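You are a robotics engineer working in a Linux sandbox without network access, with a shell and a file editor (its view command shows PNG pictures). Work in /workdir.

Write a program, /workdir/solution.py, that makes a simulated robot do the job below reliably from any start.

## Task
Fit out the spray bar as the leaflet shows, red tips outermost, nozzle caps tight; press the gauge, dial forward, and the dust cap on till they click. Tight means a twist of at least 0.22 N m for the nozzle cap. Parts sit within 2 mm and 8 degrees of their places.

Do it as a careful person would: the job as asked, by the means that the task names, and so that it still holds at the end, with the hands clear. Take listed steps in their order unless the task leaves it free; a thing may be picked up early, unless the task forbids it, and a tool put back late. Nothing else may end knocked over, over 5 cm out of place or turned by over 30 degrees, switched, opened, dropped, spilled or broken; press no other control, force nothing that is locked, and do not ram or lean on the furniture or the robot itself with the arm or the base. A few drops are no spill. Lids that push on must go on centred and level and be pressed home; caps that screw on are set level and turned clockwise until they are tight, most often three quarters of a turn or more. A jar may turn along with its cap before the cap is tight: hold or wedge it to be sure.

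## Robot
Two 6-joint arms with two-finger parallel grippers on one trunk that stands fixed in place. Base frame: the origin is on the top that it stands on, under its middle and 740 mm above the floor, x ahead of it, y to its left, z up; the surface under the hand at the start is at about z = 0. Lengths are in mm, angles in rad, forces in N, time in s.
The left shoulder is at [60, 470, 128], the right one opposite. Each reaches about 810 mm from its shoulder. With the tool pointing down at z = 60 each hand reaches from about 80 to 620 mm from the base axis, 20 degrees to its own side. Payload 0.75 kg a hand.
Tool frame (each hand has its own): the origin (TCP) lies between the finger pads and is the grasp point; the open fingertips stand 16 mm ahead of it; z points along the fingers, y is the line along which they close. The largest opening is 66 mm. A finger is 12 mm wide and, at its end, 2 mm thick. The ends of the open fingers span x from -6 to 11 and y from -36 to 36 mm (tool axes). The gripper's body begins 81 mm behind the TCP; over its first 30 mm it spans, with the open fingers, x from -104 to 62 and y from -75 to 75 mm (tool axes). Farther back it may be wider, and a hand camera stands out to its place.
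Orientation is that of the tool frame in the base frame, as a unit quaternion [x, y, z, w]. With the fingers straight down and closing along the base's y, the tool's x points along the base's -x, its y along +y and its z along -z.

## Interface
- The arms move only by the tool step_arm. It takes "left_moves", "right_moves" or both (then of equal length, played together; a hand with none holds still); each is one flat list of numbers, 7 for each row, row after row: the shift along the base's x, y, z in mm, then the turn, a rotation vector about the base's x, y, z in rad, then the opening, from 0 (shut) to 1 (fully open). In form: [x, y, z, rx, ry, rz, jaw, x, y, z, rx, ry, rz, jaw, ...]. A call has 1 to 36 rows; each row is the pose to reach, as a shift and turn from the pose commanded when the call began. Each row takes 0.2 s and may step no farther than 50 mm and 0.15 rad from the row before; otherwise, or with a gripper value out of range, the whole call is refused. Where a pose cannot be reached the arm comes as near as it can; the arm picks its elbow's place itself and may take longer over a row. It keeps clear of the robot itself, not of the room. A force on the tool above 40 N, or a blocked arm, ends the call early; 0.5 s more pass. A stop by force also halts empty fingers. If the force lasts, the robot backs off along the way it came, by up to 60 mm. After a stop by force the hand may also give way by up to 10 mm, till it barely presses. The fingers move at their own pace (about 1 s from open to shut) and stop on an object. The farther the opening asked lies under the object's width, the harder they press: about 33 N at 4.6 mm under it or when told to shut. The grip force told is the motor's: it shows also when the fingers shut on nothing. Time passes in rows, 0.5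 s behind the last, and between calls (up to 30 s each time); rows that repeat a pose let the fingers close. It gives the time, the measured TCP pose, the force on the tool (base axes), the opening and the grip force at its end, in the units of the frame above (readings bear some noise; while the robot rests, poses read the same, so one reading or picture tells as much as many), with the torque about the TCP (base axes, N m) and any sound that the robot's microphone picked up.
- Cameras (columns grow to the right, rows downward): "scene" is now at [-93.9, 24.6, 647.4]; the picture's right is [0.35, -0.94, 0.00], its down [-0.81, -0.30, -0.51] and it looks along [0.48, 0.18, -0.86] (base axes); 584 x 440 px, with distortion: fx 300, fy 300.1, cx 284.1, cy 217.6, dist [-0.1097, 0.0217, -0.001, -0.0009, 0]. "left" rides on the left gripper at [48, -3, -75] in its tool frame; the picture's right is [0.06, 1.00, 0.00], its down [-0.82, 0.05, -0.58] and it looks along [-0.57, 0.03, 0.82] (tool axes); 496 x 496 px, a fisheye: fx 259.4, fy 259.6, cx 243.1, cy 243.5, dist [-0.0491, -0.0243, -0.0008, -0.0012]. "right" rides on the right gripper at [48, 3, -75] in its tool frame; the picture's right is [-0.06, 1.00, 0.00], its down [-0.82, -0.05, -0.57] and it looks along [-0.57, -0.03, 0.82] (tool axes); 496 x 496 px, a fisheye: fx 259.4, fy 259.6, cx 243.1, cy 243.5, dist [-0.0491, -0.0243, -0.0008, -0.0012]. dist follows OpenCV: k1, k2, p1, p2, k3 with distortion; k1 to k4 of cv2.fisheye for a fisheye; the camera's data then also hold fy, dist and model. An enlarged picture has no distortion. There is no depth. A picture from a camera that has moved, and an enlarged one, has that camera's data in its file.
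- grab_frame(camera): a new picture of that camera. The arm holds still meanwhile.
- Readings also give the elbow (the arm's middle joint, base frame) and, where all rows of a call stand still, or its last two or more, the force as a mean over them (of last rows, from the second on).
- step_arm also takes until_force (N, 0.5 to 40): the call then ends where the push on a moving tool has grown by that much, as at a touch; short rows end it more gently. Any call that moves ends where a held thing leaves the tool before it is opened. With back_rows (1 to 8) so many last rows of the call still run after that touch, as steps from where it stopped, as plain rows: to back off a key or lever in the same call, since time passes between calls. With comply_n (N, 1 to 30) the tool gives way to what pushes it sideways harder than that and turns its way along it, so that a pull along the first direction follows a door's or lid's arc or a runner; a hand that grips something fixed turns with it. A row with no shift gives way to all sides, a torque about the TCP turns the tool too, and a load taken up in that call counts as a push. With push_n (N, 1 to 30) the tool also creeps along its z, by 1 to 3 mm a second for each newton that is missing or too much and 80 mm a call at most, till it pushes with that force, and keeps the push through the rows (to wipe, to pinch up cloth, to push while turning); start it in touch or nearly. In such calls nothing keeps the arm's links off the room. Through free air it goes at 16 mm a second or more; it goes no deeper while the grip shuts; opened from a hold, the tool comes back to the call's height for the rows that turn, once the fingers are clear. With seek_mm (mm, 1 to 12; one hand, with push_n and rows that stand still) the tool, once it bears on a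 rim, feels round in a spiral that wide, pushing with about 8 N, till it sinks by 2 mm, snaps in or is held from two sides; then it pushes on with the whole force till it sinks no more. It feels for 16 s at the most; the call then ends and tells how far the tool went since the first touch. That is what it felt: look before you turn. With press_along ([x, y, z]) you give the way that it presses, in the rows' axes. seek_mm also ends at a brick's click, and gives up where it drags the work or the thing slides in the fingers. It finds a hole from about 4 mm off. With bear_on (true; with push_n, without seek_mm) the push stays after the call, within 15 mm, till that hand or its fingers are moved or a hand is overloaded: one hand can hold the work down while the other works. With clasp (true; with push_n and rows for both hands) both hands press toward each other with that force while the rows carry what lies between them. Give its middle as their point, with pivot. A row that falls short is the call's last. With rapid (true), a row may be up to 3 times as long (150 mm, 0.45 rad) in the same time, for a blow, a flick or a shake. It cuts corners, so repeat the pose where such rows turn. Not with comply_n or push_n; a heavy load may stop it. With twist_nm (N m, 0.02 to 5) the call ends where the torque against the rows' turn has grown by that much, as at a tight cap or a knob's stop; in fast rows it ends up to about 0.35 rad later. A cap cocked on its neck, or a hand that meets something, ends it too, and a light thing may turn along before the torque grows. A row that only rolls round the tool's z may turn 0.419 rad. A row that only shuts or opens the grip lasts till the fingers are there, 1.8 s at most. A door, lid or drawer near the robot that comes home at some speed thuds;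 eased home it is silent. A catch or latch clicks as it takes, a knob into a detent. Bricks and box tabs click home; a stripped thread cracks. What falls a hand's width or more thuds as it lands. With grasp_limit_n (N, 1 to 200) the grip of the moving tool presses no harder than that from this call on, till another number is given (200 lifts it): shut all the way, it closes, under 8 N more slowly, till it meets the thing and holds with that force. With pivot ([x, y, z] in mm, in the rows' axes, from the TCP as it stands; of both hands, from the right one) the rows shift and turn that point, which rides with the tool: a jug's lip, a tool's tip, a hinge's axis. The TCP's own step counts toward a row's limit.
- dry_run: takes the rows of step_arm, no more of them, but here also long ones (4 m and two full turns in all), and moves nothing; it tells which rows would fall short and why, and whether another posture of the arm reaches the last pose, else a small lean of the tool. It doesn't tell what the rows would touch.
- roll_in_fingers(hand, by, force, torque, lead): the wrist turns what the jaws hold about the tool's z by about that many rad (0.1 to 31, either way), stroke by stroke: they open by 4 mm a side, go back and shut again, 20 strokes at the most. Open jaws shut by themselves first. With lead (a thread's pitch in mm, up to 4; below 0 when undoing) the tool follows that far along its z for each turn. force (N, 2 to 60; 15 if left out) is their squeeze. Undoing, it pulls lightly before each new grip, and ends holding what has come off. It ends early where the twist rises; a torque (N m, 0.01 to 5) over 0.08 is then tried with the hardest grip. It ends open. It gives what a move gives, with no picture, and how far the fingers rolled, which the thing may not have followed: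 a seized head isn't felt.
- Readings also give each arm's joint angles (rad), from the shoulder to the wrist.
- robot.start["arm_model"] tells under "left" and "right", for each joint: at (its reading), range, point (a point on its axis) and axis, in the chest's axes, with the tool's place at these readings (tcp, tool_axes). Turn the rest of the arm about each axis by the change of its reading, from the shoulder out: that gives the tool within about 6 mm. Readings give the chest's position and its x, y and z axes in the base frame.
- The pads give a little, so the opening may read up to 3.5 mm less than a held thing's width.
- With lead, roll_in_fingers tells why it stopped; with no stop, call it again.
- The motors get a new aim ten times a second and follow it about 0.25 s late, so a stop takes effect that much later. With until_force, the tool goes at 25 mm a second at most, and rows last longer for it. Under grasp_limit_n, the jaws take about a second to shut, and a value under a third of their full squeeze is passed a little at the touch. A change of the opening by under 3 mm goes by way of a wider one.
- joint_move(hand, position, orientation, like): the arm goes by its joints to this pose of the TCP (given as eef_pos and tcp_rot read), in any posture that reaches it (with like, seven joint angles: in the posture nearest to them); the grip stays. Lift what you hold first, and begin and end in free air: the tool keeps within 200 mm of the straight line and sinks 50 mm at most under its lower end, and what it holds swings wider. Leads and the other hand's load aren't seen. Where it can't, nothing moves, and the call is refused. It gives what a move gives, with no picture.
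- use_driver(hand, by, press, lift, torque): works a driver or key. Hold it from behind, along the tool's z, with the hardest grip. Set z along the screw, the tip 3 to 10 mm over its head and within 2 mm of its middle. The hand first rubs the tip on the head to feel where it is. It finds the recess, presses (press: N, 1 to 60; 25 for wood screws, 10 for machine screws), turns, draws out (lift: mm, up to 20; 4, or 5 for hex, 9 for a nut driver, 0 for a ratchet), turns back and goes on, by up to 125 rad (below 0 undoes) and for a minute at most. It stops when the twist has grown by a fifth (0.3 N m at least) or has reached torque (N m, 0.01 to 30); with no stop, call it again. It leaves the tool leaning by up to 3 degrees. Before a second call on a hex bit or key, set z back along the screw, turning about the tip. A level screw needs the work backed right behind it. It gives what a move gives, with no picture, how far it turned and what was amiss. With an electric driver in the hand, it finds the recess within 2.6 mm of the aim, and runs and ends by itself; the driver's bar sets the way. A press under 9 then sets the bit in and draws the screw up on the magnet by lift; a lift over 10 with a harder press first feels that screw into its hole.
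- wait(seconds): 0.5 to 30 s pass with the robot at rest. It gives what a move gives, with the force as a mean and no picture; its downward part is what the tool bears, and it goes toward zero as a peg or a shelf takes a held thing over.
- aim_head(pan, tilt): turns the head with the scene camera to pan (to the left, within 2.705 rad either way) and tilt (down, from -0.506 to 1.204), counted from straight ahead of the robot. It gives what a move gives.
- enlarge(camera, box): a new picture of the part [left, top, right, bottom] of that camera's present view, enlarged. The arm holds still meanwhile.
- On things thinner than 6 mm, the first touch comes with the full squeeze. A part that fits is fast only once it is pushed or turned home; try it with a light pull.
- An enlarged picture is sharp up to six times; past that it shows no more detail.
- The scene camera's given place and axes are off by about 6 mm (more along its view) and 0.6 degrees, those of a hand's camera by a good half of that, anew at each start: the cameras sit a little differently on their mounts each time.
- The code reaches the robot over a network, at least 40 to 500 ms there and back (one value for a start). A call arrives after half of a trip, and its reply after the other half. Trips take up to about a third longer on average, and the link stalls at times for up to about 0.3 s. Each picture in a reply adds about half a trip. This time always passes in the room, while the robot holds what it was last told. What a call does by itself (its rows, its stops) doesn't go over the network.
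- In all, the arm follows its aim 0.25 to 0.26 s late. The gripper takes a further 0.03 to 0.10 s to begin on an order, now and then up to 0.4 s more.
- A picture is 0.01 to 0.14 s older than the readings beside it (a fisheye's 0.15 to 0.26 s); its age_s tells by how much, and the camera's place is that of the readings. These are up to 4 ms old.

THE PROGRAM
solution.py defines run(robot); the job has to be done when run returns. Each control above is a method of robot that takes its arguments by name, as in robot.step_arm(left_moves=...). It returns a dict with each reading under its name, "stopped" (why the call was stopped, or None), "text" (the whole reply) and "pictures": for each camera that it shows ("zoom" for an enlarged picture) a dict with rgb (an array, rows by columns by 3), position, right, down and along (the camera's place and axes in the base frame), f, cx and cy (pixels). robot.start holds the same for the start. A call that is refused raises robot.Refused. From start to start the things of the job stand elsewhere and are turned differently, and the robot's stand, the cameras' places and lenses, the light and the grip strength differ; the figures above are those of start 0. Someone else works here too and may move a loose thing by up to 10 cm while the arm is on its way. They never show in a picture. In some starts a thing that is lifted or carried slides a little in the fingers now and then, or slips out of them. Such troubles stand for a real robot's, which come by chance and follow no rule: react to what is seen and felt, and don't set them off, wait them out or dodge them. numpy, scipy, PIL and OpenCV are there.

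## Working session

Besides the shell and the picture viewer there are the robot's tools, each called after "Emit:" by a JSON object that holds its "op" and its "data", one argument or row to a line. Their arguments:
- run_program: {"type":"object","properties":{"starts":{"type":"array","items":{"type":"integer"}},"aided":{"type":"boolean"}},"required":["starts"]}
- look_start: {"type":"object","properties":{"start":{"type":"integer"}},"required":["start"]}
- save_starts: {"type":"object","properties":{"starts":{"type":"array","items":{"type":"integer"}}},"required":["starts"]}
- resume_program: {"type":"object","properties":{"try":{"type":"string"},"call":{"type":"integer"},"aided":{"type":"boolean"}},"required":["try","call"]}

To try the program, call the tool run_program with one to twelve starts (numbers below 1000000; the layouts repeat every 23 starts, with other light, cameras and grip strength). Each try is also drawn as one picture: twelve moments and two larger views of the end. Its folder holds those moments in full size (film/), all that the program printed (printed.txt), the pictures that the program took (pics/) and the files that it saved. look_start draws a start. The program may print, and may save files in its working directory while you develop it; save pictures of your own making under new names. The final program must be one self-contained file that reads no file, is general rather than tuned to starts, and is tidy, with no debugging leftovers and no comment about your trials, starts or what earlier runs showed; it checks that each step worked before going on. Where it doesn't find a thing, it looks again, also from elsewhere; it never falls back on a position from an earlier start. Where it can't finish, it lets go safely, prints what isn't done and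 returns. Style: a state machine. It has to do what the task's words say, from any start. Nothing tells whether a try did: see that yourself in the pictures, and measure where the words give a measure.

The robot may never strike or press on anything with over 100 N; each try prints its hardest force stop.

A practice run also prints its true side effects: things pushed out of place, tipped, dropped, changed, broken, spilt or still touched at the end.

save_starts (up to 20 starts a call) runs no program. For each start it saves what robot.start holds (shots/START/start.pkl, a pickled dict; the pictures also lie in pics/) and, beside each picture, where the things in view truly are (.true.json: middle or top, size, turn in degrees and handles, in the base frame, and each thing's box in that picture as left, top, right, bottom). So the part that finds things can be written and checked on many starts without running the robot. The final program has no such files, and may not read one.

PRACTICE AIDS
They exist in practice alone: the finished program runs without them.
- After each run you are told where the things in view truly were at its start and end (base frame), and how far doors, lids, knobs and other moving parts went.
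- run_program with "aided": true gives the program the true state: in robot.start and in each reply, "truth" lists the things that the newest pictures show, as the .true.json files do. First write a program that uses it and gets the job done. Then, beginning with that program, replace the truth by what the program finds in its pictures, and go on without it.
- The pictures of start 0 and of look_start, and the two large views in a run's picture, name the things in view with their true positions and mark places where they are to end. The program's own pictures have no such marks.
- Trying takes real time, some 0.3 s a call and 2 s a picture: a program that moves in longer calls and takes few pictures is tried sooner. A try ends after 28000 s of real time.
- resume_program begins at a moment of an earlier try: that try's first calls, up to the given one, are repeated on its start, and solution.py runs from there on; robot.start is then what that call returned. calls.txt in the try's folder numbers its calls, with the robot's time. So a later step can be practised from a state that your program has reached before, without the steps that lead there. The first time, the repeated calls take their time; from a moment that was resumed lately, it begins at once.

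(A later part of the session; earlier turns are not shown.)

```bash
cd /workdir && cat src/d_job.py
```

```text
# ---------------------------------------------------------------- the job

HOVER = 83.0            # height of a part's foot as it is lined up over its place
HIGHEST = 330.0         # of the TCP on its way: over the leaflet
STROKE = 2.4            # the wrist's turn to each side of its middle
TIGHT = 0.30            # N m beyond the wrist's own drag: the 0.22 asked for, and some to spare
MOST_EFFORT = 240       # states gone through for one step
MOST_SEARCHES = 12
LOOKOUTS = ((170, 140), (380, 140), (500, 330), (380, 470), (250, 560))     # x, and y to the arm's side


@dataclass
class Grasp:
    arm: Arm
    part: Part
    yaw: float
    lean: float
    merit: float = 0.0

    @property
    def pose(self):
        return self.part.grasp(self.yaw, self.lean)


@dataclass(eq=False)
class Step:
    """One part to be fitted, and how that has gone so far."""
    kind: Kind
    y: float                # its place along the bar
    effort: int = 0
    searches: int = 0
    leads: list = field(default_factory=list)       # parts that the scene camera may not show
    failed: list = field(default_factory=list)      # grasps that came to nothing
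    offered: bool = False   # a part may be at the place
    doubts: int = 0         # times that all was not well there
    turned: float = 0.0     # of a cap, on its thread
    fast: bool = False      # it has clicked, or come tight

    @property
    def hopeless(self):
        return self.effort >= MOST_EFFORT or self.searches > MOST_SEARCHES

    @property
    def heading(self):
        """The side from which the place is viewed; another after each doubt."""
        return (0, 0.6, -0.6)[self.doubts % 3]

    def failures(self, part):
        return [grasp for grasp in self.failed if grasp.part.overlaps(part)]


def leaflet_steps():
    steps = []
    for y, tip in zip(PORTS, (RED_TIP, YELLOW_TIP, YELLOW_TIP, RED_TIP)):
        steps += [Step(BLUE_STRAINER, y), Step(tip, y)]
    steps += [Step(NOZZLE_CAP, y) for y in PORTS]
    return steps + [Step(PRESSURE_GAUGE, GAUGE_NIPPLE), Step(ORANGE_CAP, DUST_NIPPLE)]


def off_centre(pose):
    return np.hypot(*pose.t[:2])


class Job:
    """The state machine: each state is a method that returns the next one."""

    def __init__(self, robot):
        self.robot = robot
        self.arms = [Arm(robot, hand) for hand in ("left", "right")]
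        self.bench = Bench(robot, [arm.shoulder for arm in self.arms])
        self.steps = leaflet_steps()
        self.step, self.arm = self.steps[0], self.arms[0]
        self.calibrated = False
        self.plan = None        # the grasp that is under way
        self.held = None        # the part's pose in the tool's frame

    def run(self):
        state = self.begin
        while state and self.step.effort < MOST_EFFORT + 12:
            self.step.effort += 1
            if self.step.effort == MOST_EFFORT:
                state = self.recover
            note("STATE", state.__name__, self.kind.name)  # dev
            try:
                state = state()
            except (Trouble, self.robot.Refused) as trouble:
                print(f"{self.kind.name}: {trouble}")
                note("TROUBLE", trouble)  # dev
                state = self.recover
        for step in self.steps:
            print(f"Not done: {step.kind.name}, {step.y:+.0f} mm along the bar")

    @property
    def kind(self):
        return self.step.kind

    def place(self, height):
        """The pose of the present step's part over its place."""
        return self.bench.bar @ upright([0, self.step.y, height])

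    @property
    def fitter(self):
        """The arm that serves the present step's place."""
        return min(self.arms, key=lambda arm: np.linalg.norm(self.place(0).t - arm.shoulder))

    @property
    def ceiling(self):
        """The TCP's height on its way; higher once the tall gauge is in the hand or on the bar."""
        return 175 if self.kind in (PRESSURE_GAUGE, ORANGE_CAP) else 150

    @property
    def carried(self):
        return Part(self.kind, self.arm.tool @ self.held)

    # -- planning

    def route(self, arm, pose, height):
        """A way to `height` over the pose.  It climbs, and ends higher, as far as the leaflet asks."""
        def clear(poses):
            return self.bench.off_leaflet(arm.bulk(poses, arm.opening)).min() > 15

        ends = []
        for level in np.linspace(height, HIGHEST, 6):
            route = arm.route(pose, level)
            if clear([point for a, b in zip([arm.tool] + route, route) for point in a.toward(b, fractions(5))]):
                break
            ends += route[-1:] if clear(route[-1:]) else []
        if level > height: note("climb", level, [float(end.t[2]) for end in ends[:1]])  # dev
        return route + ends[:1]

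    def reaches(self, arm, pose):
        """Whether the arm can travel to the pose, and go a little lower and nearer to its base."""
        beyond = pose.moved(3 * unit((arm.shoulder - pose.t) * [1, 1, 0]) - 3 * UP)
        return arm.reaches(self.route(arm, pose, self.ceiling) + [beyond])

    def rate(self, arm, poses, part=None):
        """How well each pose suits the arm and clears all but the part; -inf where it will not do."""
        gaps = self.bench.clearance(arm.bulk(poses, self.kind.opening), part)
        twists = np.abs([arm.twist(pose) for pose in poses])
        stretches = np.array([arm.stretch(pose.raised(30)) for pose in poses])
        bends = np.array([arm.bend(pose) for pose in poses])
        merits = np.minimum(gaps, 14) + 4 * np.minimum(gaps, 0) - twists - 600 * np.maximum(stretches - 0.95, 0)
        return np.where((gaps > -4) & (twists < 2.7) & (stretches < 0.995) & (bends > 0.25), merits, -np.inf)

    def is_direct(self, grasp):
        """Whether the part can go to its place in this grasp."""
        return (grasp.arm is self.fitter and grasp.part.standing and grasp.lean in self.kind.leans
                and (grasp.yaw == 0 or self.kind is not PRESSURE_GAUGE))

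    def grasps(self, part):
        """All the ways to take a part, with their merits."""
        options = [(yaw, lean) for yaw in part.sides for lean in LEANS]
        poses = [part.grasp(yaw, lean) for yaw, lean in options]
        for arm in self.arms:
            for (yaw, lean), pose, merit in zip(options, poses, self.rate(arm, poses, part)):
                if np.isfinite(merit):
                    grasp = Grasp(arm, part, yaw, lean)
                    setbacks = sum(20 + 15 * (other.arm is arm and askew(other.pose, pose) < 0.6)
                                   for other in self.step.failures(part))
                    grasp.merit = (merit + 8 * self.is_direct(grasp) - 22 * abs(lean - self.kind.leans[0])
                                   - self.kind.release(pose.inv @ part.pose)[1] - setbacks)
                    yield grasp

    def best_grasp(self, parts, favoured=None):
        grasps = sorted((grasp for part in parts for grasp in self.grasps(part)),
                        key=lambda grasp: -grasp.merit - 10 * (grasp.arm is favoured))
        return next((grasp for grasp in grasps if self.reaches(grasp.arm, grasp.pose)), None)

    def free_spots(self):
        """Some clear places on the table that the holding and the fitting arm reach, with their merits."""
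        spots = np.array([[x, y, 0.0] for x in range(130, 330, 10) for y in range(-400, 400, 10)])
        reach = cdist(spots[:, :2], [self.arm.shoulder[:2], self.fitter.shoulder[:2]])
        merits = (np.minimum(self.bench.clearance(spots[:, None]), 70) - np.maximum(reach.max(1) - 510, 0)
                  - np.maximum(280 - reach.min(1), 0) - 0.02 * np.linalg.norm(spots - self.arm.tool.t, axis=1))
        for _ in range(5):
            best = merits.argmax()
            yield spots[best], 0.5 * merits[best]
            merits[np.linalg.norm(spots - spots[best], axis=1) < 50] = -np.inf

    def setting_down(self, spot, yaw):
        """The tool's pose that has the held part resting at a spot."""
        tool = downward(spot, yaw, self.kind.release(self.held)[0])
        return self.kind.resting(tool.R @ self.held.R, spot) @ self.held.inv

    def best_setting_down(self):
        """The spot and the tool's yaw for setting the part down, with an eye to the next grasp."""
        options = []
        for spot, room in self.free_spots():
            poses = [self.setting_down(spot, yaw) for yaw in YAWS]
            for yaw, pose, merit in zip(YAWS, poses, self.rate(self.arm, poses)):
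                part = Part(self.kind, pose @ self.held, studied=True)
                if np.isfinite(merit) and part.oriented:
                    merit += max((grasp.merit for grasp in self.grasps(part)), default=-200)
                options.append((merit + room, spot, yaw))
        for merit, spot, yaw in sorted(options, key=lambda option: -option[0]):
            if np.isfinite(merit) and self.reaches(self.arm, self.setting_down(spot, yaw)):
                return spot, yaw
        raise Trouble("there is no room to set it down")

    def over_place(self, height):
        """The tool's pose that has the held part over its place."""
        goal = self.place(height)
        if self.kind is not PRESSURE_GAUGE:
            goal = goal.moved(by=UP * wrap(goal.yaw + self.step.heading - (goal @ self.held.inv).yaw))
        return goal @ self.held.inv

    # -- measuring

    def sight_bar(self, view, blockers=(), doubt=spread(4, 0.02), radius=8):
        """Correct the arm's pose by the bar in a view, and the view's pose with it."""
        arm, bar = self.arm, self.bench.bar
        match = fit([view], BAR, bar, doubt, [arm.fingers, *blockers, *self.bench.bodies[1:]], radius, (14, 8, 5, 3))
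        note("bar", match.pose([0, self.step.y, RIM]) - self.place(RIM).t, np.degrees(bar.to(match.pose)[3:]), match.share, match.count)  # dev
        if match.share < 0.27 or match.count < 40:
            raise Trouble("the hand's camera does not find the bar")
        arm.learn(match, bar, spread(0.1, 0.002))
        view.pose = arm.tool @ arm.mount

    def sight_loose(self, close):
        """Find the planned part with the hand's camera: from afar however it rests, or closely as it is known to."""
        part, kind, blockers = self.plan.part, self.kind, [self.arm.fingers, *self.bench.bodies]
        if close:
            view = self.arm.look(part.middle, max(35, 0.7 * kind.height))
            match = fit([view], *part.body, spread((8, 8, 4), 0.02, 0.3), blockers, 8)
        else:
            match = recognise(self.arm.look(part.middle, 50 + kind.radius), part, blockers)
        note("part", match.pose.t, match.pose.t - part.pose.t, np.degrees([match.pose.lean, match.pose.yaw]), match.share, match.count)  # dev
        if match.share < 0.35 and not close:    # counts twice, as it is not worth a second look
            self.step.failed.append(self.plan)
        if match.share < 0.53 or match.count < 30:
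            raise Trouble("it is not where it seemed to be")
        part.pose = upright(match.pose.t, match.pose.yaw) if match.pose.lean < 0.1 else match.pose
        part.studied = True

    def sight_held(self, view):
        """Measure how the part sits in the fingers."""
        tool = self.arm.tool
        axes = np.kron(np.eye(2), tool.R)
        doubt = axes @ np.diag([2.5, 1.5, 2.5, 0.03, 0.1, 0.1]) ** 2 @ axes.T
        for radius, reaches in ((0, (4, 3)), (5, (16, 8, 5, 3))):
            match = fit([view], *self.carried.body, doubt, [self.arm.fingers], radius, reaches)
            if match.share > 0.62:
                break
        note("held", (tool.inv @ match.pose).t, np.degrees(rotvec((tool.inv @ match.pose).R @ self.held.R.T)), match.share, match.count)  # dev
        if match.share < 0.5 or match.count < 30:
            raise Trouble("it is not seen in the fingers")
        self.held = tool.inv @ match.pose

    def sight_both(self):
        """Measure the held part and the bar in one picture; return the part's pose on its place."""
        self.confirm_grip()
        view = self.arm.look(self.carried.middle / 2 + self.place(60).t / 2, 48 + self.kind.height / 3)
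        self.sight_held(view)
        self.sight_bar(view, [self.carried.body])
        offset = self.place(0).inv @ self.carried.pose
        note("offset", offset.t, np.degrees(rotvec(offset.R)))  # dev
        return offset

    def sight_fitted(self):
        """Look at the place from above; return the pose of the part there on its seat, or None."""
        arm, kind = self.arm, self.kind
        part = Part(kind, self.place(kind.seat))
        above = downward(self.place(part.top + 42).t, part.pose.yaw + self.step.heading, kind.leans[0])
        above = above.moved(above.R[:, 0] * (50 if kind is PRESSURE_GAUGE else -20))
        self.travel(above, above.t[2] if apart(arm.tool, above) < 70 else None)
        view = arm.look(part.middle, 48 + kind.height / 3)
        self.sight_bar(view, [part.body])
        match = max((fit([view], kind.shape, part.pose.moved(by=yaw * UP), spread((2, 2, 4), 0.05, 0.3),
                         [arm.fingers], 4) for yaw in kind.yaws[:3]), key=lambda match: match.score)
        note("check", (part.pose.inv @ match.pose).t, np.degrees([match.pose.lean, match.pose.yaw]), match.share, match.count)  # dev
        there = match.share > 0.52 and match.count > 25
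        if kind in TIPS:    # faint in its recess, but it hides the strainer
            there = match.share > 0.3 and np.median(likeness(view.rgb[view.mask([part.body])], "blue")) < 0
        return part.pose.inv @ match.pose if there else None

    def fly_over(self, arm):
        """Views of the table from a hand's camera, each with the pixels that the fingers leave free."""
        self.arm, views = arm, []
        for x, y in LOOKOUTS:
            pose = arm.eased(downward([x, y * np.sign(arm.shoulder[1]), 200]))
            if self.bench.clearance(arm.bulk([pose], arm.opening))[0] > 15 and self.reaches(arm, pose):
                self.travel(pose)
                view = arm.look()
                views.append((view, arm.past_fingers(view)))
        self.travel(arm.home)
        return views

    # -- handling

    def travel(self, pose, height=None):
        self.arm.move(*self.route(self.arm, pose, height or self.ceiling), pace=1.0)

    def confirm_grip(self):
        if not self.kind.widths[0] < self.arm.opening < self.kind.widths[1]:
            raise Trouble("it is not in the fingers")

    def close(self):
        self.arm.grip(0, grasp_limit_n=self.kind.squeeze)
        note("opening", self.arm.opening)  # dev
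        self.confirm_grip()

    def let_go(self):
        self.held = None
        self.arm.relax()
        self.arm.grip(self.kind.opening)
        with suppress(Trouble):
            self.arm.move(self.arm.tool.raised(25))

    def regrip(self, wound):
        """Take the cap anew on its port, with the wrist turned so far."""
        arm = self.arm
        self.held = None
        arm.grip(self.kind.opening)
        arm.roll(wound - arm.wound, 0.4)
        self.sight_bar(arm.look(self.place(60).t, 55), [(CAP, self.place(67))])
        pose = downward(self.place(85).t, arm.tool.yaw)
        if arm.tool.t[2] > 100:
            arm.trim(pose.raised(25), 2, 5)
        if not arm.trim(pose, 1.5, 4, 12):
            raise Trouble("the hand does not get to it")
        arm.relax()
        self.close()

    # -- states

    def begin(self):
        for arm in self.arms:
            self.arm, arm.jaw = arm, 46
            self.travel(arm.home, arm.home.t[2])
        if not any(self.bench.aim(pan, 0.95) for pan in (0.15, 0.4, -0.1)):
            raise Trouble("the spray bar is not to be seen")
        return self.calibrate

    def calibrate(self):
        """Find each hand camera's seat by the fingers, and each arm's errors by the bar."""
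        bar, aside = self.bench.bar, 50 * self.step.heading
        for arm, y in zip(self.arms, (100 + aside, -150 + aside)):
            self.arm = arm
            self.travel(downward(bar([0, y, 175]), bar.yaw))
            view = arm.look(arm.tool([3, 0, 6]), 40)
            match = max((fit([view], *arm.fingers, spread(4, 0.006), radius=radius, reaches=(2 * radius, 12, 6, 3))
                         for radius in (6, 10)), key=lambda match: match.share)
            note("fingers", (arm.tool.inv @ match.pose).t, match.share)  # dev
            if match.share < 0.6:
                raise Trouble("a hand's camera does not find its fingers")
            arm.mount = match.pose.inv @ view.pose
            self.sight_bar(arm.look(), doubt=spread(20, 0.07), radius=40)
            self.sight_bar(arm.look(bar([0, y, 50]), 110))
            self.travel(arm.home)
        self.calibrated = True
        return self.survey

    def survey(self):
        self.bench.survey()
        return self.choose

    def choose(self):
        """Choose the part, the arm and the grasp for the present step."""
        step = self.step
        parts = [part for part in self.bench.loose if part.kind is step.kind]
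        parts += [lead for lead in step.leads if not any(lead.overlaps(part) for part in parts)]
        self.plan = self.best_grasp([part for part in parts if len(step.failures(part)) < 2 + step.searches // 3])
        return self.inspect if self.plan else self.search

    def search(self):
        """Look again: for paler hues in the scene, then with one hand's camera, then with the other's."""
        step, bench = self.step, self.bench
        arm = [None, *self.arms][step.searches % 3]
        step.searches += 1
        if step.hopeless:
            raise Trouble("none is to be found within reach")
        views = self.fly_over(arm) if arm else [(bench.survey(), True)]
        known = bench.loose if step.searches <= 3 else []      # trusted at first to be what they seem
        step.leads = [part for view, free in views for part in bench.parts_in(view, free, step.kind)
                      if part.kind is step.kind and not any(part.overlaps(other) for other in known)]
        note("leads", [part.pose.t[:2].round() for part in step.leads])  # dev
        return self.choose

    def inspect(self):
        """Look at the part from above, at the gauge from before its dial, and settle the grasp."""
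        self.arm = arm = self.plan.arm
        note("plan", arm.hand, self.plan.part.pose.t, self.plan.merit, float(self.plan.lean), np.degrees(self.plan.pose.yaw))  # dev
        arm.jaw = self.kind.opening
        above = downward(self.plan.part.middle, self.plan.pose.yaw, self.kind.leans[0])
        self.travel(above.moved(above.R[:, 0] * (50 if self.kind is PRESSURE_GAUGE else 0)))
        self.sight_loose(close=False)
        plan = self.best_grasp([self.plan.part], favoured=arm)
        if plan is None:
            raise Trouble("no hand gets at it")
        self.plan = plan
        note("replan", plan.arm.hand, plan.merit, float(plan.lean), np.degrees(plan.pose.yaw))  # dev
        if plan.arm is not arm:
            self.travel(arm.home)
            return self.inspect
        return self.grasp

    def grasp(self):
        arm, plan, part = self.arm, self.plan, self.plan.part
        if askew(arm.tool, plan.pose) > 0.3 or apart(arm.tool, plan.pose) > 25:
            self.travel(plan.pose)
        clear = part.top - part.hold[2] + 12
        arm.move(plan.pose.raised(clear + 8), pace=0.7)
        self.sight_loose(close=True)
        if apart(arm.tool, plan.pose) > 3:
            arm.trim(plan.pose.raised(clear), 2, 5)
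        if not arm.trim(plan.pose, 1.3, 1.8, 12):
            raise Trouble("the hand does not get to it")
        note("grasp miss", arm.tool.to(plan.pose))  # dev
        held = (arm.tool.inv @ part.pose).moved([0, -arm.tool.inv(part.hold)[1], 0])
        self.close()
        self.held = held
        if self.step.fast:      # latched on the bar, so it is only set straight
            arm.move(self.over_place(self.kind.seat), pace=0.15)
            return self.check
        arm.move(arm.tool.raised(30))
        self.confirm_grip()
        self.bench.loose = [other for other in self.bench.loose if not other.overlaps(part)]
        self.plan, self.step.leads = None, []
        return self.offer if self.is_direct(plan) else self.ferry

    def ferry(self):
        """Set the part down in the open, upright or nearer to it, where the fitting arm can take it."""
        arm = self.arm
        self.step.offered = False
        spot, yaw = self.best_setting_down()
        note("ferry to", spot, np.degrees(yaw), self.kind.release(self.held))  # dev
        self.travel(self.setting_down(spot, yaw))
        with suppress(Trouble):
            self.sight_held(arm.look(self.carried.middle, 45))
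        pose = self.setting_down(spot, yaw)
        arm.move(pose.raised(25), pace=0.7)
        arm.trim(pose.raised(10), 4, 3)
        arm.move(pose.raised(-3), pace=0.15)
        note("set down at", self.carried.pose.t, np.degrees(self.carried.pose.lean), arm.tool.t[2] - pose.t[2])  # dev
        self.step.leads = [Part(self.kind, upright(spot))]
        self.let_go()
        return self.withdraw

    def offer(self):
        """Bring the part over its place."""
        self.step.offered = True
        self.travel(self.over_place(HOVER + 28))
        self.sight_both()
        return self.insert

    def insert(self):
        """Line the part up and lower it, till it is seen to be in its place."""
        arm, kind = self.arm, self.kind
        arm.heard = ""
        for _ in range(5):
            lead = self.held.t[2]
            for _ in range(3):
                arm.trim(self.over_place(HOVER), 0.8, 3, lead)
                offset = self.sight_both()
                if off_centre(offset) < 1.1 and offset.lean < 0.05:
                    break
            arm.move(self.over_place(kind.aim), pace=0.15, lead=lead)
            offset = self.sight_both()
            if offset.t[2] > kind.entered and off_centre(offset) < 1.3:
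                arm.press(3)
                offset = self.sight_both()
            if offset.t[2] < kind.entered and off_centre(offset) < 2.5:
                return {NOZZLE_CAP: self.screw, PRESSURE_GAUGE: self.click, ORANGE_CAP: self.click}.get(kind, self.check)
            note("RETRY")  # dev
            arm.move(arm.tool.raised(HOVER - offset.t[2]))
        raise Trouble("it does not go into its place")

    def screw(self):
        """Turn the cap by one stroke, or till it resists."""
        arm = self.arm
        if self.held is None or off_centre(self.held) > 2.5 or self.held.lean < np.pi - 0.08:
            self.regrip(-STROKE)
        self.held = None
        self.step.turned += arm.roll(min(STROKE - arm.wound, 2 * STROKE), 0.14, twist_nm=0.15)
        note("stroke", self.step.turned, arm.torque, arm.opening, self.place(0).inv(arm.tool([0, 0, 12])))  # dev
        if arm.reply["stopped"]:
            return self.tighten
        arm.drag.append(arm.torque)
        return self.screw

    def tighten(self):
        """Turn the cap on by a little at a time, till two readings show that it is tight."""
        arm, twists = self.arm, [0]
        for _ in range(10):
            arm.roll(0.05, 0.14)
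            twists.append(arm.torque - np.median(arm.drag))
            note("torque", twists[-1], arm.opening)  # dev
            if np.mean(sorted(twists)[-2:]) > TIGHT:
                self.step.fast = True
                return self.check
        return self.screw

    def unscrew(self):
        """Turn a cap that sits badly back off its thread."""
        step = self.step
        self.regrip(STROKE)
        step.turned += self.arm.roll(-min(step.turned + 1, 2 * STROKE), 0.14)
        if step.turned > 0:
            return self.unscrew
        step.turned, step.fast = 0, False
        return self.check

    def click(self):
        """Press the part on, harder and harder, till it clicks; without a click, try it with a light pull."""
        arm = self.arm
        for force in (8, 13, 18, 24):
            if not arm.clicked:
                arm.press(force)
                note("pressed", force, arm.heard, (self.place(0).inv @ self.carried.pose).t)  # dev
        if not arm.clicked:
            arm.press(-4)
            if self.sight_both().t[2] > self.kind.seat + 3:
                return self.insert
        self.step.fast = True
        return self.check

    def check(self):
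        """Let go, and see that the part is home; if three views say that it is not, put that right."""
        arm, kind, step = self.arm, self.kind, self.step
        self.plan = None
        if arm.jaw == 0:
            self.let_go()
        offset = self.sight_fitted()
        straight = offset and off_centre(offset) < 2.2 and offset.lean < 0.14 and (
            kind is not PRESSURE_GAUGE or abs(offset.yaw) < 0.12)
        if straight and kind is NOZZLE_CAP and not step.fast:
            return self.screw
        if straight and offset.t[2] < kind.play:
            self.bench.fitted.append(Part(kind, self.place(kind.seat)))
            self.steps.remove(step)
            step.offered = False
            return self.withdraw
        step.doubts += 1
        if step.doubts % 3:
            return self.check
        if offset is None:
            step.offered = step.fast = False
            raise Trouble("it is not in its place")
        if step.turned:
            return self.unscrew
        part = Part(kind, self.place(kind.seat) @ offset, studied=True)
        self.plan = Grasp(arm, part, 0 if part.oriented else self.bench.bar.yaw, kind.leans[0])
        return self.grasp

    def withdraw(self):
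        """Clear the table, for the scene camera and for the other arm."""
        try:
            self.travel(self.arm.home)
        except Trouble:
            self.arm.swing_up()
            raise
        if not self.steps or self.steps[0].hopeless:
            return None
        self.step = self.steps[0]
        return self.survey

    def recover(self):
        """Put down what is held, and take the step up again."""
        arm, step = self.arm, self.step
        step.failed += [self.plan] if self.plan else []
        step.doubts += step.offered or not self.calibrated
        self.plan = None
        arm.relax()
        if not self.calibrated and not step.hopeless:
            return self.begin
        if self.held and arm.opening > 4:
            offset = self.place(0).inv @ self.carried.pose
            if off_centre(offset) > 3 or offset.t[2] > self.kind.entered:
                arm.move(arm.tool.raised(30))
                return self.ferry
        self.let_go()
        return self.check if step.offered and not step.hopeless else self.withdraw


def run(robot):
    Job(robot).run()
```

```bash
cd /workdir && cat src/a_vision.py
```

```text
"""Fit out the spray bar: strainers and tips, nozzle caps, gauge and dust cap.

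Things are located by fitting their outlines in enlarged pictures.  Every grasp and every
insertion is aimed by measuring the part and its place in one picture of the hand's camera.
Lengths are in mm and angles in rad; z = 0 is the table.
"""
from contextlib import suppress
from dataclasses import dataclass, field
from functools import cached_property
from itertools import combinations

import cv2
import numpy as np
from scipy.spatial import ConvexHull
from scipy.spatial.distance import cdist
from scipy.spatial.transform import Rotation

UP = np.array([0.0, 0.0, 1.0])
EYE = np.eye(3)


# ---------------------------------------------------------------- geometry

def unit(v):
    return v / np.linalg.norm(v, axis=-1, keepdims=True)


def turn(rotvec):
    return Rotation.from_rotvec(rotvec).as_matrix()


def rotvec(matrix):
    return Rotation.from_matrix(matrix).as_rotvec()


def cross_matrix(v):
    return np.cross(EYE, v)


def lever(arm):
    """What a shift and turn at one point come to at a point `arm` away from it."""
    return np.block([[EYE, -cross_matrix(arm)], [0 * EYE, EYE]])


def between(a, b):
    """The shortest turn that takes direction a to direction b."""
    axis = np.cross(a, b)
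    sine = np.linalg.norm(axis)
    return axis * np.arctan2(sine, a @ b) / (sine + 1e-12)


def wrap(angle, period=2 * np.pi):
    return (angle + period / 2) % period - period / 2


def fractions(count):
    return np.arange(1, count + 1) / count


class Pose:
    """A frame: its axes R and its origin t."""

    def __init__(self, R=EYE, t=(0, 0, 0)):
        self.R, self.t = np.array(R, float), np.array(t, float)

    def __matmul__(self, other):
        return Pose(self.R @ other.R, self(other.t))

    def __call__(self, points):
        return np.asarray(points, float) @ self.R.T + self.t

    @property
    def inv(self):
        return Pose(self.R.T, -self.t @ self.R)

    @property
    def yaw(self):
        return np.arctan2(-self.R[0, 1], self.R[1, 1])

    @property
    def lean(self):
        return np.arccos(np.clip(self.R[2, 2], -1, 1))

    def moved(self, shift=(0, 0, 0), by=(0, 0, 0)):
        return Pose(turn(by) @ self.R, self.t + shift)

    def raised(self, height):
        return self.moved(UP * height)

    def to(self, other):
        """Shift and turn that lead from this pose to the other."""
        return np.r_[other.t - self.t, rotvec(other.R @ self.R.T)]

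    def toward(self, other, shares):
        """Poses at these shares of the straight way to the other."""
        way = self.to(other)
        return [self.moved(way[:3] * share, way[3:] * share) for share in shares]


def apart(a, b):
    """The level distance between two poses."""
    return np.hypot(*(a.t - b.t)[:2])


def askew(a, b):
    """The angle between two poses."""
    return np.linalg.norm(a.to(b)[3:])


def upright(place, yaw=0.0):
    return Pose(turn(UP * yaw), place)


def downward(place, yaw=0.0, lean=0.0):
    """The tool pointing down.  At yaw 0 its camera is on the robot's side; it leans toward that side."""
    return Pose(turn(UP * yaw) @ turn([0, np.pi - lean, 0]), place)


# ---------------------------------------------------------------- shapes

class Solid:
    """A convex body of one paint, or, with `facing`, a flat patch on one."""

    def __init__(self, corners, paint, traced=True, facing=None):
        self.corners, self.paint = np.asarray(corners, float), paint
        self.traced, self.facing = traced, facing
        self.middle = self.corners.mean(0)
        self.size = np.linalg.norm(self.corners - self.middle, axis=1).max()

    @cached_property
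    def planes(self):
        return np.unique(ConvexHull(self.corners).equations.round(5), axis=0)


def lathe(profile, at=(0, 0, 0), sides=48, axis=2, phase=0.0):
    """Corners of a turned body, from its (radius, height) pairs."""
    angles = np.arange(sides) * 2 * np.pi / sides + phase
    swell = 1 + (np.pi / sides) ** 2 / 3 if sides > 12 else 1
    points = [[swell * r * np.cos(a), swell * r * np.sin(a), z] for r, z in profile for a in angles]
    return np.roll(points, axis - 2, axis=1) + at


def block(x, y, z, bevel=0.0):
    """Corners of a box, from its spans."""
    return [np.array([x[i], y[j], z[k]]) + bevel * (1 - 2 * np.array([i, j, k])) * (1 - EYE[face])
            for face in range(3 if bevel else 1) for i in (0, 1) for j in (0, 1) for k in (0, 1)]


PORTS = (108.0, 36.0, -36.0, -108.0)   # along the bar's y, from the gauge's end
GAUGE_NIPPLE, DUST_NIPPLE = 176.0, -176.0
RIM, NIPPLE_TOP = 77.0, 73.5


def bar_shape():
    solids = []
    for y in PORTS:
        solids += [Solid(lathe([(12.42, 57.5), (12.42, 75.2), (11.3, RIM)], (0, y, 0)), "brass"),
                   Solid(lathe([(16.5, 43.4), (16.5, 57.5)], (0, y, 0), 6), "brass")]
    for y, hexagon, stem, nose, bore in ((GAUGE_NIPPLE, 11.95, 5.0, 3.4, 2.22),
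                                         (DUST_NIPPLE, 16.4, 9.5, 7.9, 6.7)):
        solids += [Solid(lathe([(stem, 58.3), (stem, 70.9), (nose, NIPPLE_TOP)], (0, y, 0)), "brass"),
                   Solid(lathe([(hexagon, 44.4), (hexagon, 58.3)], (0, y, 0), 6), "brass"),
                   Solid(lathe([(bore, NIPPLE_TOP)], (0, y, 0)), "grey", facing=UP)]
    for side in (1, -1):
        y = 72 * side
        solids += [Solid(block((-21.7, 21.7), (y - 9.7, y + 9.7), (1.2, 51.4), 2.0), "green"),
                   Solid(block((-42.6, 42.6), (y - 14.5, y + 14.5), (2.7, 3.2)), "grey"),
                   Solid(lathe([(21, 198 * side), (21, 219.3 * side)], (0, 0, 31.5), 6, 1, np.pi / 2), "grey")]
    for y in np.arange(-198, 198, 66):
        solids.append(Solid(lathe([(16.65, y), (16.65, y + 66)], (0, 0, 31.5), axis=1), "grey"))
    return solids


def finger_shape(opening):
    tip = np.array([[-1.9, -0.1, 16], [8.1, -0.1, 16], [-1.9, 1.6, 16], [8.1, 1.6, 16]])
    root = np.array([[-12.5, 2.9, -14], [13.3, 2.9, -14], [-12.5, 10, -14], [13.3, 16.6, -14]])
    solids = []
    for side in (1, -1):
        for ends, traced in (((tip, root), True), ((root + 0.2 * UP, 2 * root - tip), False)):
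            corners = (np.vstack(ends) + [0, opening / 2, 0]) * [1, side, 1]
            solids.append(Solid(corners, "black", traced))
    return solids


def hand_points(opening):
    """Points all over the gripper, in the tool's frame."""
    points = [[x, side * min(y, 75), 16 - back] for back in (0, 8, 18, 30, 42, 55, 70, 85) for side in (1, -1)
              for x in (-2 - 0.35 * back, 8 + 0.17 * back) for y in (opening / 2, opening / 2 + 2 + back / 2)]
    points += [[x, y, -81] for x in np.linspace(-104, 62, 7) for y in np.linspace(-75, 75, 6)]
    return np.r_[points, lathe([(18, -60)], (48, 0, 0), 6), lathe([(60, -160), (60, -230)], sides=10)]


def tip_shape(paint):
    return [Solid(lathe([(9.42, 0), (9.42, 4.4)]), paint),
            Solid(lathe([(6.47, 4.4), (6.47, 14.8), (4.34, 18.45)]), paint),
            Solid(lathe([(2.37, 18.45)]), "grey", facing=UP)]


BAR = bar_shape()
STRAINER = [Solid(lathe([(9.4, 19.7), (9.4, 21.8)]), "blue"),
            Solid(lathe([(4.28, 21.8)]), "hole", facing=UP),
            Solid(lathe([(6.35, 0), (6.35, 19.7)]), "mesh", traced=False)]
FALLEN_STRAINER = STRAINER[:2] + [Solid(lathe([(4.7, 0), (6.35, 2.2), (6.35, 19.7)]), "blue")]
CAP = [Solid(np.r_[lathe([(17.37, 0), (17.37, 15.9)], sides=12), lathe([(15.9, 17.4)])], "black"),
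       Solid(lathe([(7.4, 17.4)]), "hole", facing=UP),
       Solid(lathe([(13.4, 0)]), "black", facing=-UP)]
DUST_CAP = [Solid(lathe([(13.9, 0), (13.9, 16.85), (13.0, 17.7)]), "orange"),
            Solid(lathe([(10.3, 0)]), "black", facing=-UP)]
GAUGE = [Solid(lathe([(25, -11.2), (25, 12)], (0, 0, 50), axis=0), "steel", traced=False),
         Solid(lathe([(22.45, -11.3)], (0, 0, 50), axis=0), "white", facing=-EYE[0]),
         Solid(lathe([(24, 12.1)], (0, 0, 50), axis=0), "grey", facing=EYE[0]),
         Solid(lathe([(12.27, 0), (12.27, 17.4)]), "brass")]
LEAFLET = np.array([[x, y, z] for x, z in ((0, 0), (146, 265), (150, 265), (190, 0)) for y in (-210, 210)])
SHEET, STAND = Solid(LEAFLET[:4], "white", facing=-EYE[0]), Solid(LEAFLET, "white")


# ---------------------------------------------------------------- pictures

class View:
    """A picture with its camera's lens and pose."""

    def __init__(self, picture, pose=None):
        self.rgb = np.asarray(picture["rgb"], np.float32)
        self.pose = pose or given_pose(picture)
        self.f = np.array([picture["f"], picture.get("fy", picture["f"])], float)
        self.centre = np.array([picture["cx"], picture["cy"]], float)
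        self.lens, self.k = picture.get("model"), np.array(picture.get("dist", ()), float)
        self.size = np.array(self.rgb.shape[1::-1])

    @cached_property
    def grid(self):
        return np.stack(np.meshgrid(*map(np.arange, self.size)), -1)

    def _pixels(self, local):
        x, y, z = np.moveaxis(local, -1, 0)
        k = self.k
        if self.lens == "fisheye":
            r = np.hypot(x, y) + 1e-12
            angle = np.arctan2(r, z)
            scale = angle * np.polyval([*k[::-1], 1], np.minimum(angle, 1.3) ** 2) / r
            u, v = x * scale, y * scale
        else:
            u, v = x / np.maximum(z, 1e-3), y / np.maximum(z, 1e-3)
            if self.lens == "radial":
                r2 = u * u + v * v
                scale = np.polyval([k[4], k[1], k[0], 1], r2)
                u, v = (u * scale + 2 * k[2] * u * v + k[3] * (r2 + 2 * u * u),
                        v * scale + 2 * k[3] * u * v + k[2] * (r2 + 2 * v * v))
        return np.stack([u, v], -1) * self.f + self.centre

    def project(self, points):
        return self._pixels(self.pose.inv(points))

    def sees(self, points, margin=4):
        local = self.pose.inv(points)
        pixels = self._pixels(local)
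        inside = ((pixels > margin) & (pixels < self.size - 1 - margin)).all(-1)
        return inside & (unit(local)[..., 2] > 0.5)

    def shows(self, mask, point):
        """Whether a point appears within the mask."""
        return bool(self.sees(point) and mask[tuple(self.project(point).round().astype(int)[::-1])])

    def rays(self, pixels):
        flat = (np.asarray(pixels, float) - self.centre) / self.f
        if self.lens == "fisheye":
            r = np.linalg.norm(flat, axis=-1, keepdims=True) + 1e-12
            angle = r
            for _ in range(12):
                angle = r / np.polyval([*self.k[::-1], 1], np.minimum(angle, 1.3) ** 2)
            local = np.concatenate([flat * np.sin(angle) / r, np.cos(angle)], -1)
        else:
            local = np.concatenate([flat, np.ones_like(flat[..., :1])], -1)
            for _ in range(12 if self.lens else 0):
                local[..., :2] += (pixels - self._pixels(local)) / self.f
        return unit(local) @ self.pose.R.T

    def on_level(self, pixels, height):
        rays = self.rays(pixels)
        return self.pose.t + rays * (height - self.pose.t[2]) / np.minimum(rays[..., 2:], -1e-3)

    def box(self, point, span):
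        """The part of the picture to enlarge, to see `span` mm to each side of a point."""
        half = span * self.f[0] / np.linalg.norm(point - self.pose.t)
        half = np.clip(half * self.size / self.size[0], self.size / 12, self.size / 2 - 1)
        middle = np.clip(self.project(point), half, self.size - 1 - half)
        return np.r_[middle - half, middle + half].round().astype(int).tolist()

    def mask(self, bodies, grow=0):
        """The pixels that the bodies cover."""
        mask = np.zeros(self.rgb.shape[:2], np.uint8)
        for solids, pose in bodies:
            for solid in solids:
                corners = pose(solid.corners)
                if self.sees(corners, -40).any():
                    pixels = np.clip(self.project(corners), -3000, 3000).round().astype(np.int32)
                    cv2.fillConvexPoly(mask, cv2.convexHull(pixels), 1)
        return cv2.dilate(mask, np.ones((2 * grow + 1,) * 2, np.uint8)) > 0


def given_pose(picture):
    axes = np.column_stack([picture["right"], picture["down"], picture["along"]])
    return Pose(Rotation.from_matrix(axes).as_matrix(), picture["position"])


def likeness(rgb, paint):
    """A measure that falls by about 1 across the outline of a thing of this paint."""
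    r, g, b = np.moveaxis(rgb, -1, 0)
    total = r + g + b + 20
    if paint == "black":
        return -np.log(total) / 0.8
    if paint == "white":
        return np.log(3 * rgb.min(-1) + 20) / 0.6
    if paint == "red":
        return np.minimum(np.minimum(5 * (r - 2 * g + b), 8 * (r - g)) / total, 1.05)
    weights = {"brass": (4, 1.67, -5.67), "yellow": (2.86, 2.86, -5.72), "orange": (4.44, -2.22, -2.22),
               "blue": (-2.5, 0, 2.5), "green": (-4, 4, 0), "grey": (-5.5, 0, 5.5), "hole": (8.3, 0, -8.3)}
    return rgb @ np.array(weights[paint], np.float32) / total


# ---------------------------------------------------------------- fitting outlines

def contour(solid, eye, spacing):
    """Points and tangents, `spacing` rad apart, on a solid's outline as seen from the eye."""
    sight = solid.corners - eye
    ahead = unit(solid.middle - eye)
    depth = sight @ ahead
    if depth.min() < 1 or (solid.facing is not None and ahead @ solid.facing > -0.15):
        return np.zeros((0, 3)), np.zeros((0, 3))
    across = unit(np.cross(ahead, [0.6, 0.64, 0.48]))
    flat = np.c_[sight @ across, sight @ np.cross(ahead, across)] / depth[:, None]
    hull = cv2.convexHull(1000 * flat.astype(np.float32), returnPoints=False)[:, 0]
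    starts, ends = solid.corners[hull], solid.corners[np.roll(hull, -1)]
    arc = np.r_[0, np.cumsum(np.linalg.norm(unit(ends - eye) - unit(starts - eye), axis=1))]
    at = np.arange(spacing / 2, arc[-1], spacing)
    edge = np.searchsorted(arc, at) - 1
    share = ((at - arc[edge]) / np.diff(arc)[edge])[:, None]
    return starts[edge] * (1 - share) + ends[edge] * share, unit(ends[edge] - starts[edge])


def pierce(solid, eye, rays, grow):
    """How far along each ray it enters the solid; infinite where it misses."""
    gaps = solid.planes[:, :3] @ eye + solid.planes[:, 3] - grow
    rates = rays @ solid.planes[:, :3].T + 1e-12
    entry = np.where(rates < 0, -gaps / rates, 0).max(1)
    return np.where(entry < np.where(rates > 0, -gaps / rates, 1e9).min(1), entry, np.inf)


def outline(view, solids, pose, blockers=(), step=4.0):
    """The visible outline: its points in the body's frame, pixels, outward normals and solids."""
    eye = pose.inv(view.pose.t)
    pieces = [(i, *contour(s, eye, step / view.f[0])) for i, s in enumerate(solids) if s.traced]
    owner = np.concatenate([np.full(len(p), i) for i, p, _ in pieces])
    points, tangents = (np.concatenate([piece[k] for piece in pieces]) for k in (1, 2))
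    paints = np.array([s.paint if s.facing is None else "" for s in solids])[owner]
    shown = view.sees(pose(points))
    for body, (others, place) in enumerate([(solids, pose), *blockers]):
        eye = place.inv(view.pose.t)
        sight = (place.inv @ pose)(points) - eye
        distance, rays = np.linalg.norm(sight, axis=1), unit(sight)
        for i, other in enumerate(others):
            near = shown & (np.linalg.norm(np.cross(rays, other.middle - eye), axis=1) < other.size + 1)
            if not body:
                near &= owner != i
            if other.facing is None and near.any():
                hidden = pierce(other, eye, rays[near], 0.3 if body else -0.1) < distance[near] - 0.3
                merged = np.isfinite(pierce(other, eye, rays[near], 0.3)) & (paints[near] == other.paint)
                shown[near] = ~(hidden | merged)
    points, tangents = points[shown], tangents[shown]
    pixels = view.project(pose(points))
    along = unit(view.project(pose(points + 0.1 * tangents)) - pixels)
    return points, pixels, np.c_[along[:, 1], -along[:, 0]], owner[shown]


def sample(image, pixels):
    pixels = pixels.astype(np.float32)
    return cv2.remap(image, pixels[..., 0], pixels[..., 1], cv2.INTER_LINEAR,
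                     borderMode=cv2.BORDER_REPLICATE)


def find_edges(view, pixels, normals, paints, reach):
    """For each outline pixel: how far along its normal the paint ends, and how clearly."""
    width = 2 * (max(1, round(reach / 5)) + 1)
    offsets = np.arange(-reach - 4 - width / 2, reach + 4.1 + width / 2, 0.5)
    lines = pixels[:, None] + offsets[:, None] * normals[:, None]
    sideways = (normals[:, ::-1] * [-1, 1])[:, None]
    colours = sum(sample(view.rgb, lines + side * sideways) for side in (-1, 0, 1)) / 3
    like = np.zeros(colours.shape[:2])
    for paint in set(paints):
        like[paints == paint] = likeness(colours[paints == paint], paint)
    dial = paints == "white"      # ends at its bezel, however dark it is beyond
    like[dial] = np.maximum(like[dial], like[dial].max(1, keepdims=True) - 0.7)
    sums = np.c_[np.zeros(len(like)), np.cumsum(like, 1)]
    at = np.flatnonzero(np.abs(offsets) <= reach)
    fall = (sums[:, at] - sums[:, at - width] - sums[:, at + width + 1] + sums[:, at + 1]) / width
    best = np.argmax(np.minimum(fall, 3) * (1 - 0.5 * (offsets[at] / reach) ** 2), 1)
    rows, around = np.arange(len(like)), np.arange(-6, 7)
    window = colours[rows[:, None], at[best][:, None] + np.arange(-7, 8)]
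    contrast = window[:, -5:-1].mean(1) - window[:, 1:5].mean(1)
    profile = np.einsum("nkc,nc->nk", window, contrast)
    slope = np.maximum(profile[:, 2:] - profile[:, :-2], 0) * np.exp(-0.5 * (around / 7) ** 2)
    slope = np.maximum(slope - 0.35 * slope.max(1, keepdims=True), 0)
    return offsets[at[best]] + 0.5 * (slope @ around) / (slope.sum(1) + 1e-6), fall[rows, best]


def rough_shift(view, solids, pose, blockers, radius):
    """The shift across the line of sight, of `radius` mm at most, that best matches the picture."""
    points, pixels, normals, owner = outline(view, solids, pose, blockers, 6.0)
    if len(points) < 8:
        return np.zeros(3)
    middle = pose(points).mean(0)
    distance = np.linalg.norm(middle - view.pose.t)
    cell = max(radius * view.f[0] / distance / 14, 0.7)
    grid = cell * np.stack(np.meshgrid(np.arange(-14, 15), np.arange(-14, 15)), -1).reshape(-1, 2)
    paints = np.array([s.paint for s in solids])[owner]
    score = np.zeros(len(grid))
    for paint in set(paints):
        image = cv2.GaussianBlur(likeness(view.rgb, paint), (0, 0), 0.6 * cell)
        spots = pixels[paints == paint][:, None] + grid
        out = (1 + cell) * normals[paints == paint][:, None]
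        score += np.clip(sample(image, spots - out) - sample(image, spots + out), -0.3, 0.8).sum(0)
    shift = grid[np.argmax(score * (1 - 0.15 * (grid ** 2).sum(1) / (14 * cell) ** 2))]
    return view.pose.t + distance * view.rays(view.project(middle) + shift) - middle


@dataclass
class Match:
    pose: Pose
    share: float = 0.0          # of the visible outline, the part that was found in its place
    count: int = 0
    information: np.ndarray = field(default_factory=lambda: np.zeros((6, 6)))

    @property
    def score(self):
        return self.share * self.count


def spread(shift, lean, yaw=None):
    """A covariance of shift and turn, from standard deviations."""
    return np.diag(np.r_[np.ones(3) * shift, lean, lean, lean if yaw is None else yaw] ** 2)


def fit(views, solids, guess, prior, blockers=(), radius=0.0, reaches=(10, 5, 3)):
    """The pose at which the body's outline lies on the edges in the views."""
    pose = guess.moved(rough_shift(views[0], solids, guess, blockers, radius)) if radius else guess
    stiffness, paints = np.linalg.inv(prior), np.array([s.paint for s in solids])
    for reach in reaches:
        found = []
        for view in views:
            points, pixels, normals, owner = outline(view, solids, pose, blockers)
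            if len(points):
                offsets, fall = find_edges(view, pixels, normals, paints[owner], reach)
                found.append((view, points, pixels + offsets[:, None] * normals, normals, fall))
        if not found:
            return Match(guess)
        trust = np.clip((np.concatenate([f[4] for f in found]) - 0.15) / 0.25, 0, 1)
        for round_ in range(6):
            slopes, misses = [], []
            for view, points, edges, normals, _ in found:
                places = pose(points)
                pixels = view.project(places)
                slope = np.stack([((view.project(places + 0.01 * axis) - pixels) * normals).sum(1)
                                  for axis in EYE], 1) / 0.01
                slopes.append(np.c_[slope, np.cross(places - pose.t, slope)])
                misses.append(((edges - pixels) * normals).sum(1))
            slopes, misses = np.concatenate(slopes), np.concatenate(misses)
            scale = max(1.0, reach * 0.6 ** (round_ + 0.5))
            weights = trust / (1 + (misses / scale) ** 2) ** 2 / (2 * scale)
            information = slopes.T @ (slopes * weights[:, None])
            step = np.linalg.solve(information + stiffness,
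                                   slopes.T @ (weights * misses) - stiffness @ guess.to(pose))
            pose = pose.moved(step[:3], step[3:])
    good = (trust > 0.3) & (np.abs(misses) < 1.8)
    return Match(pose, good.mean(), int(good.sum()), information)
```

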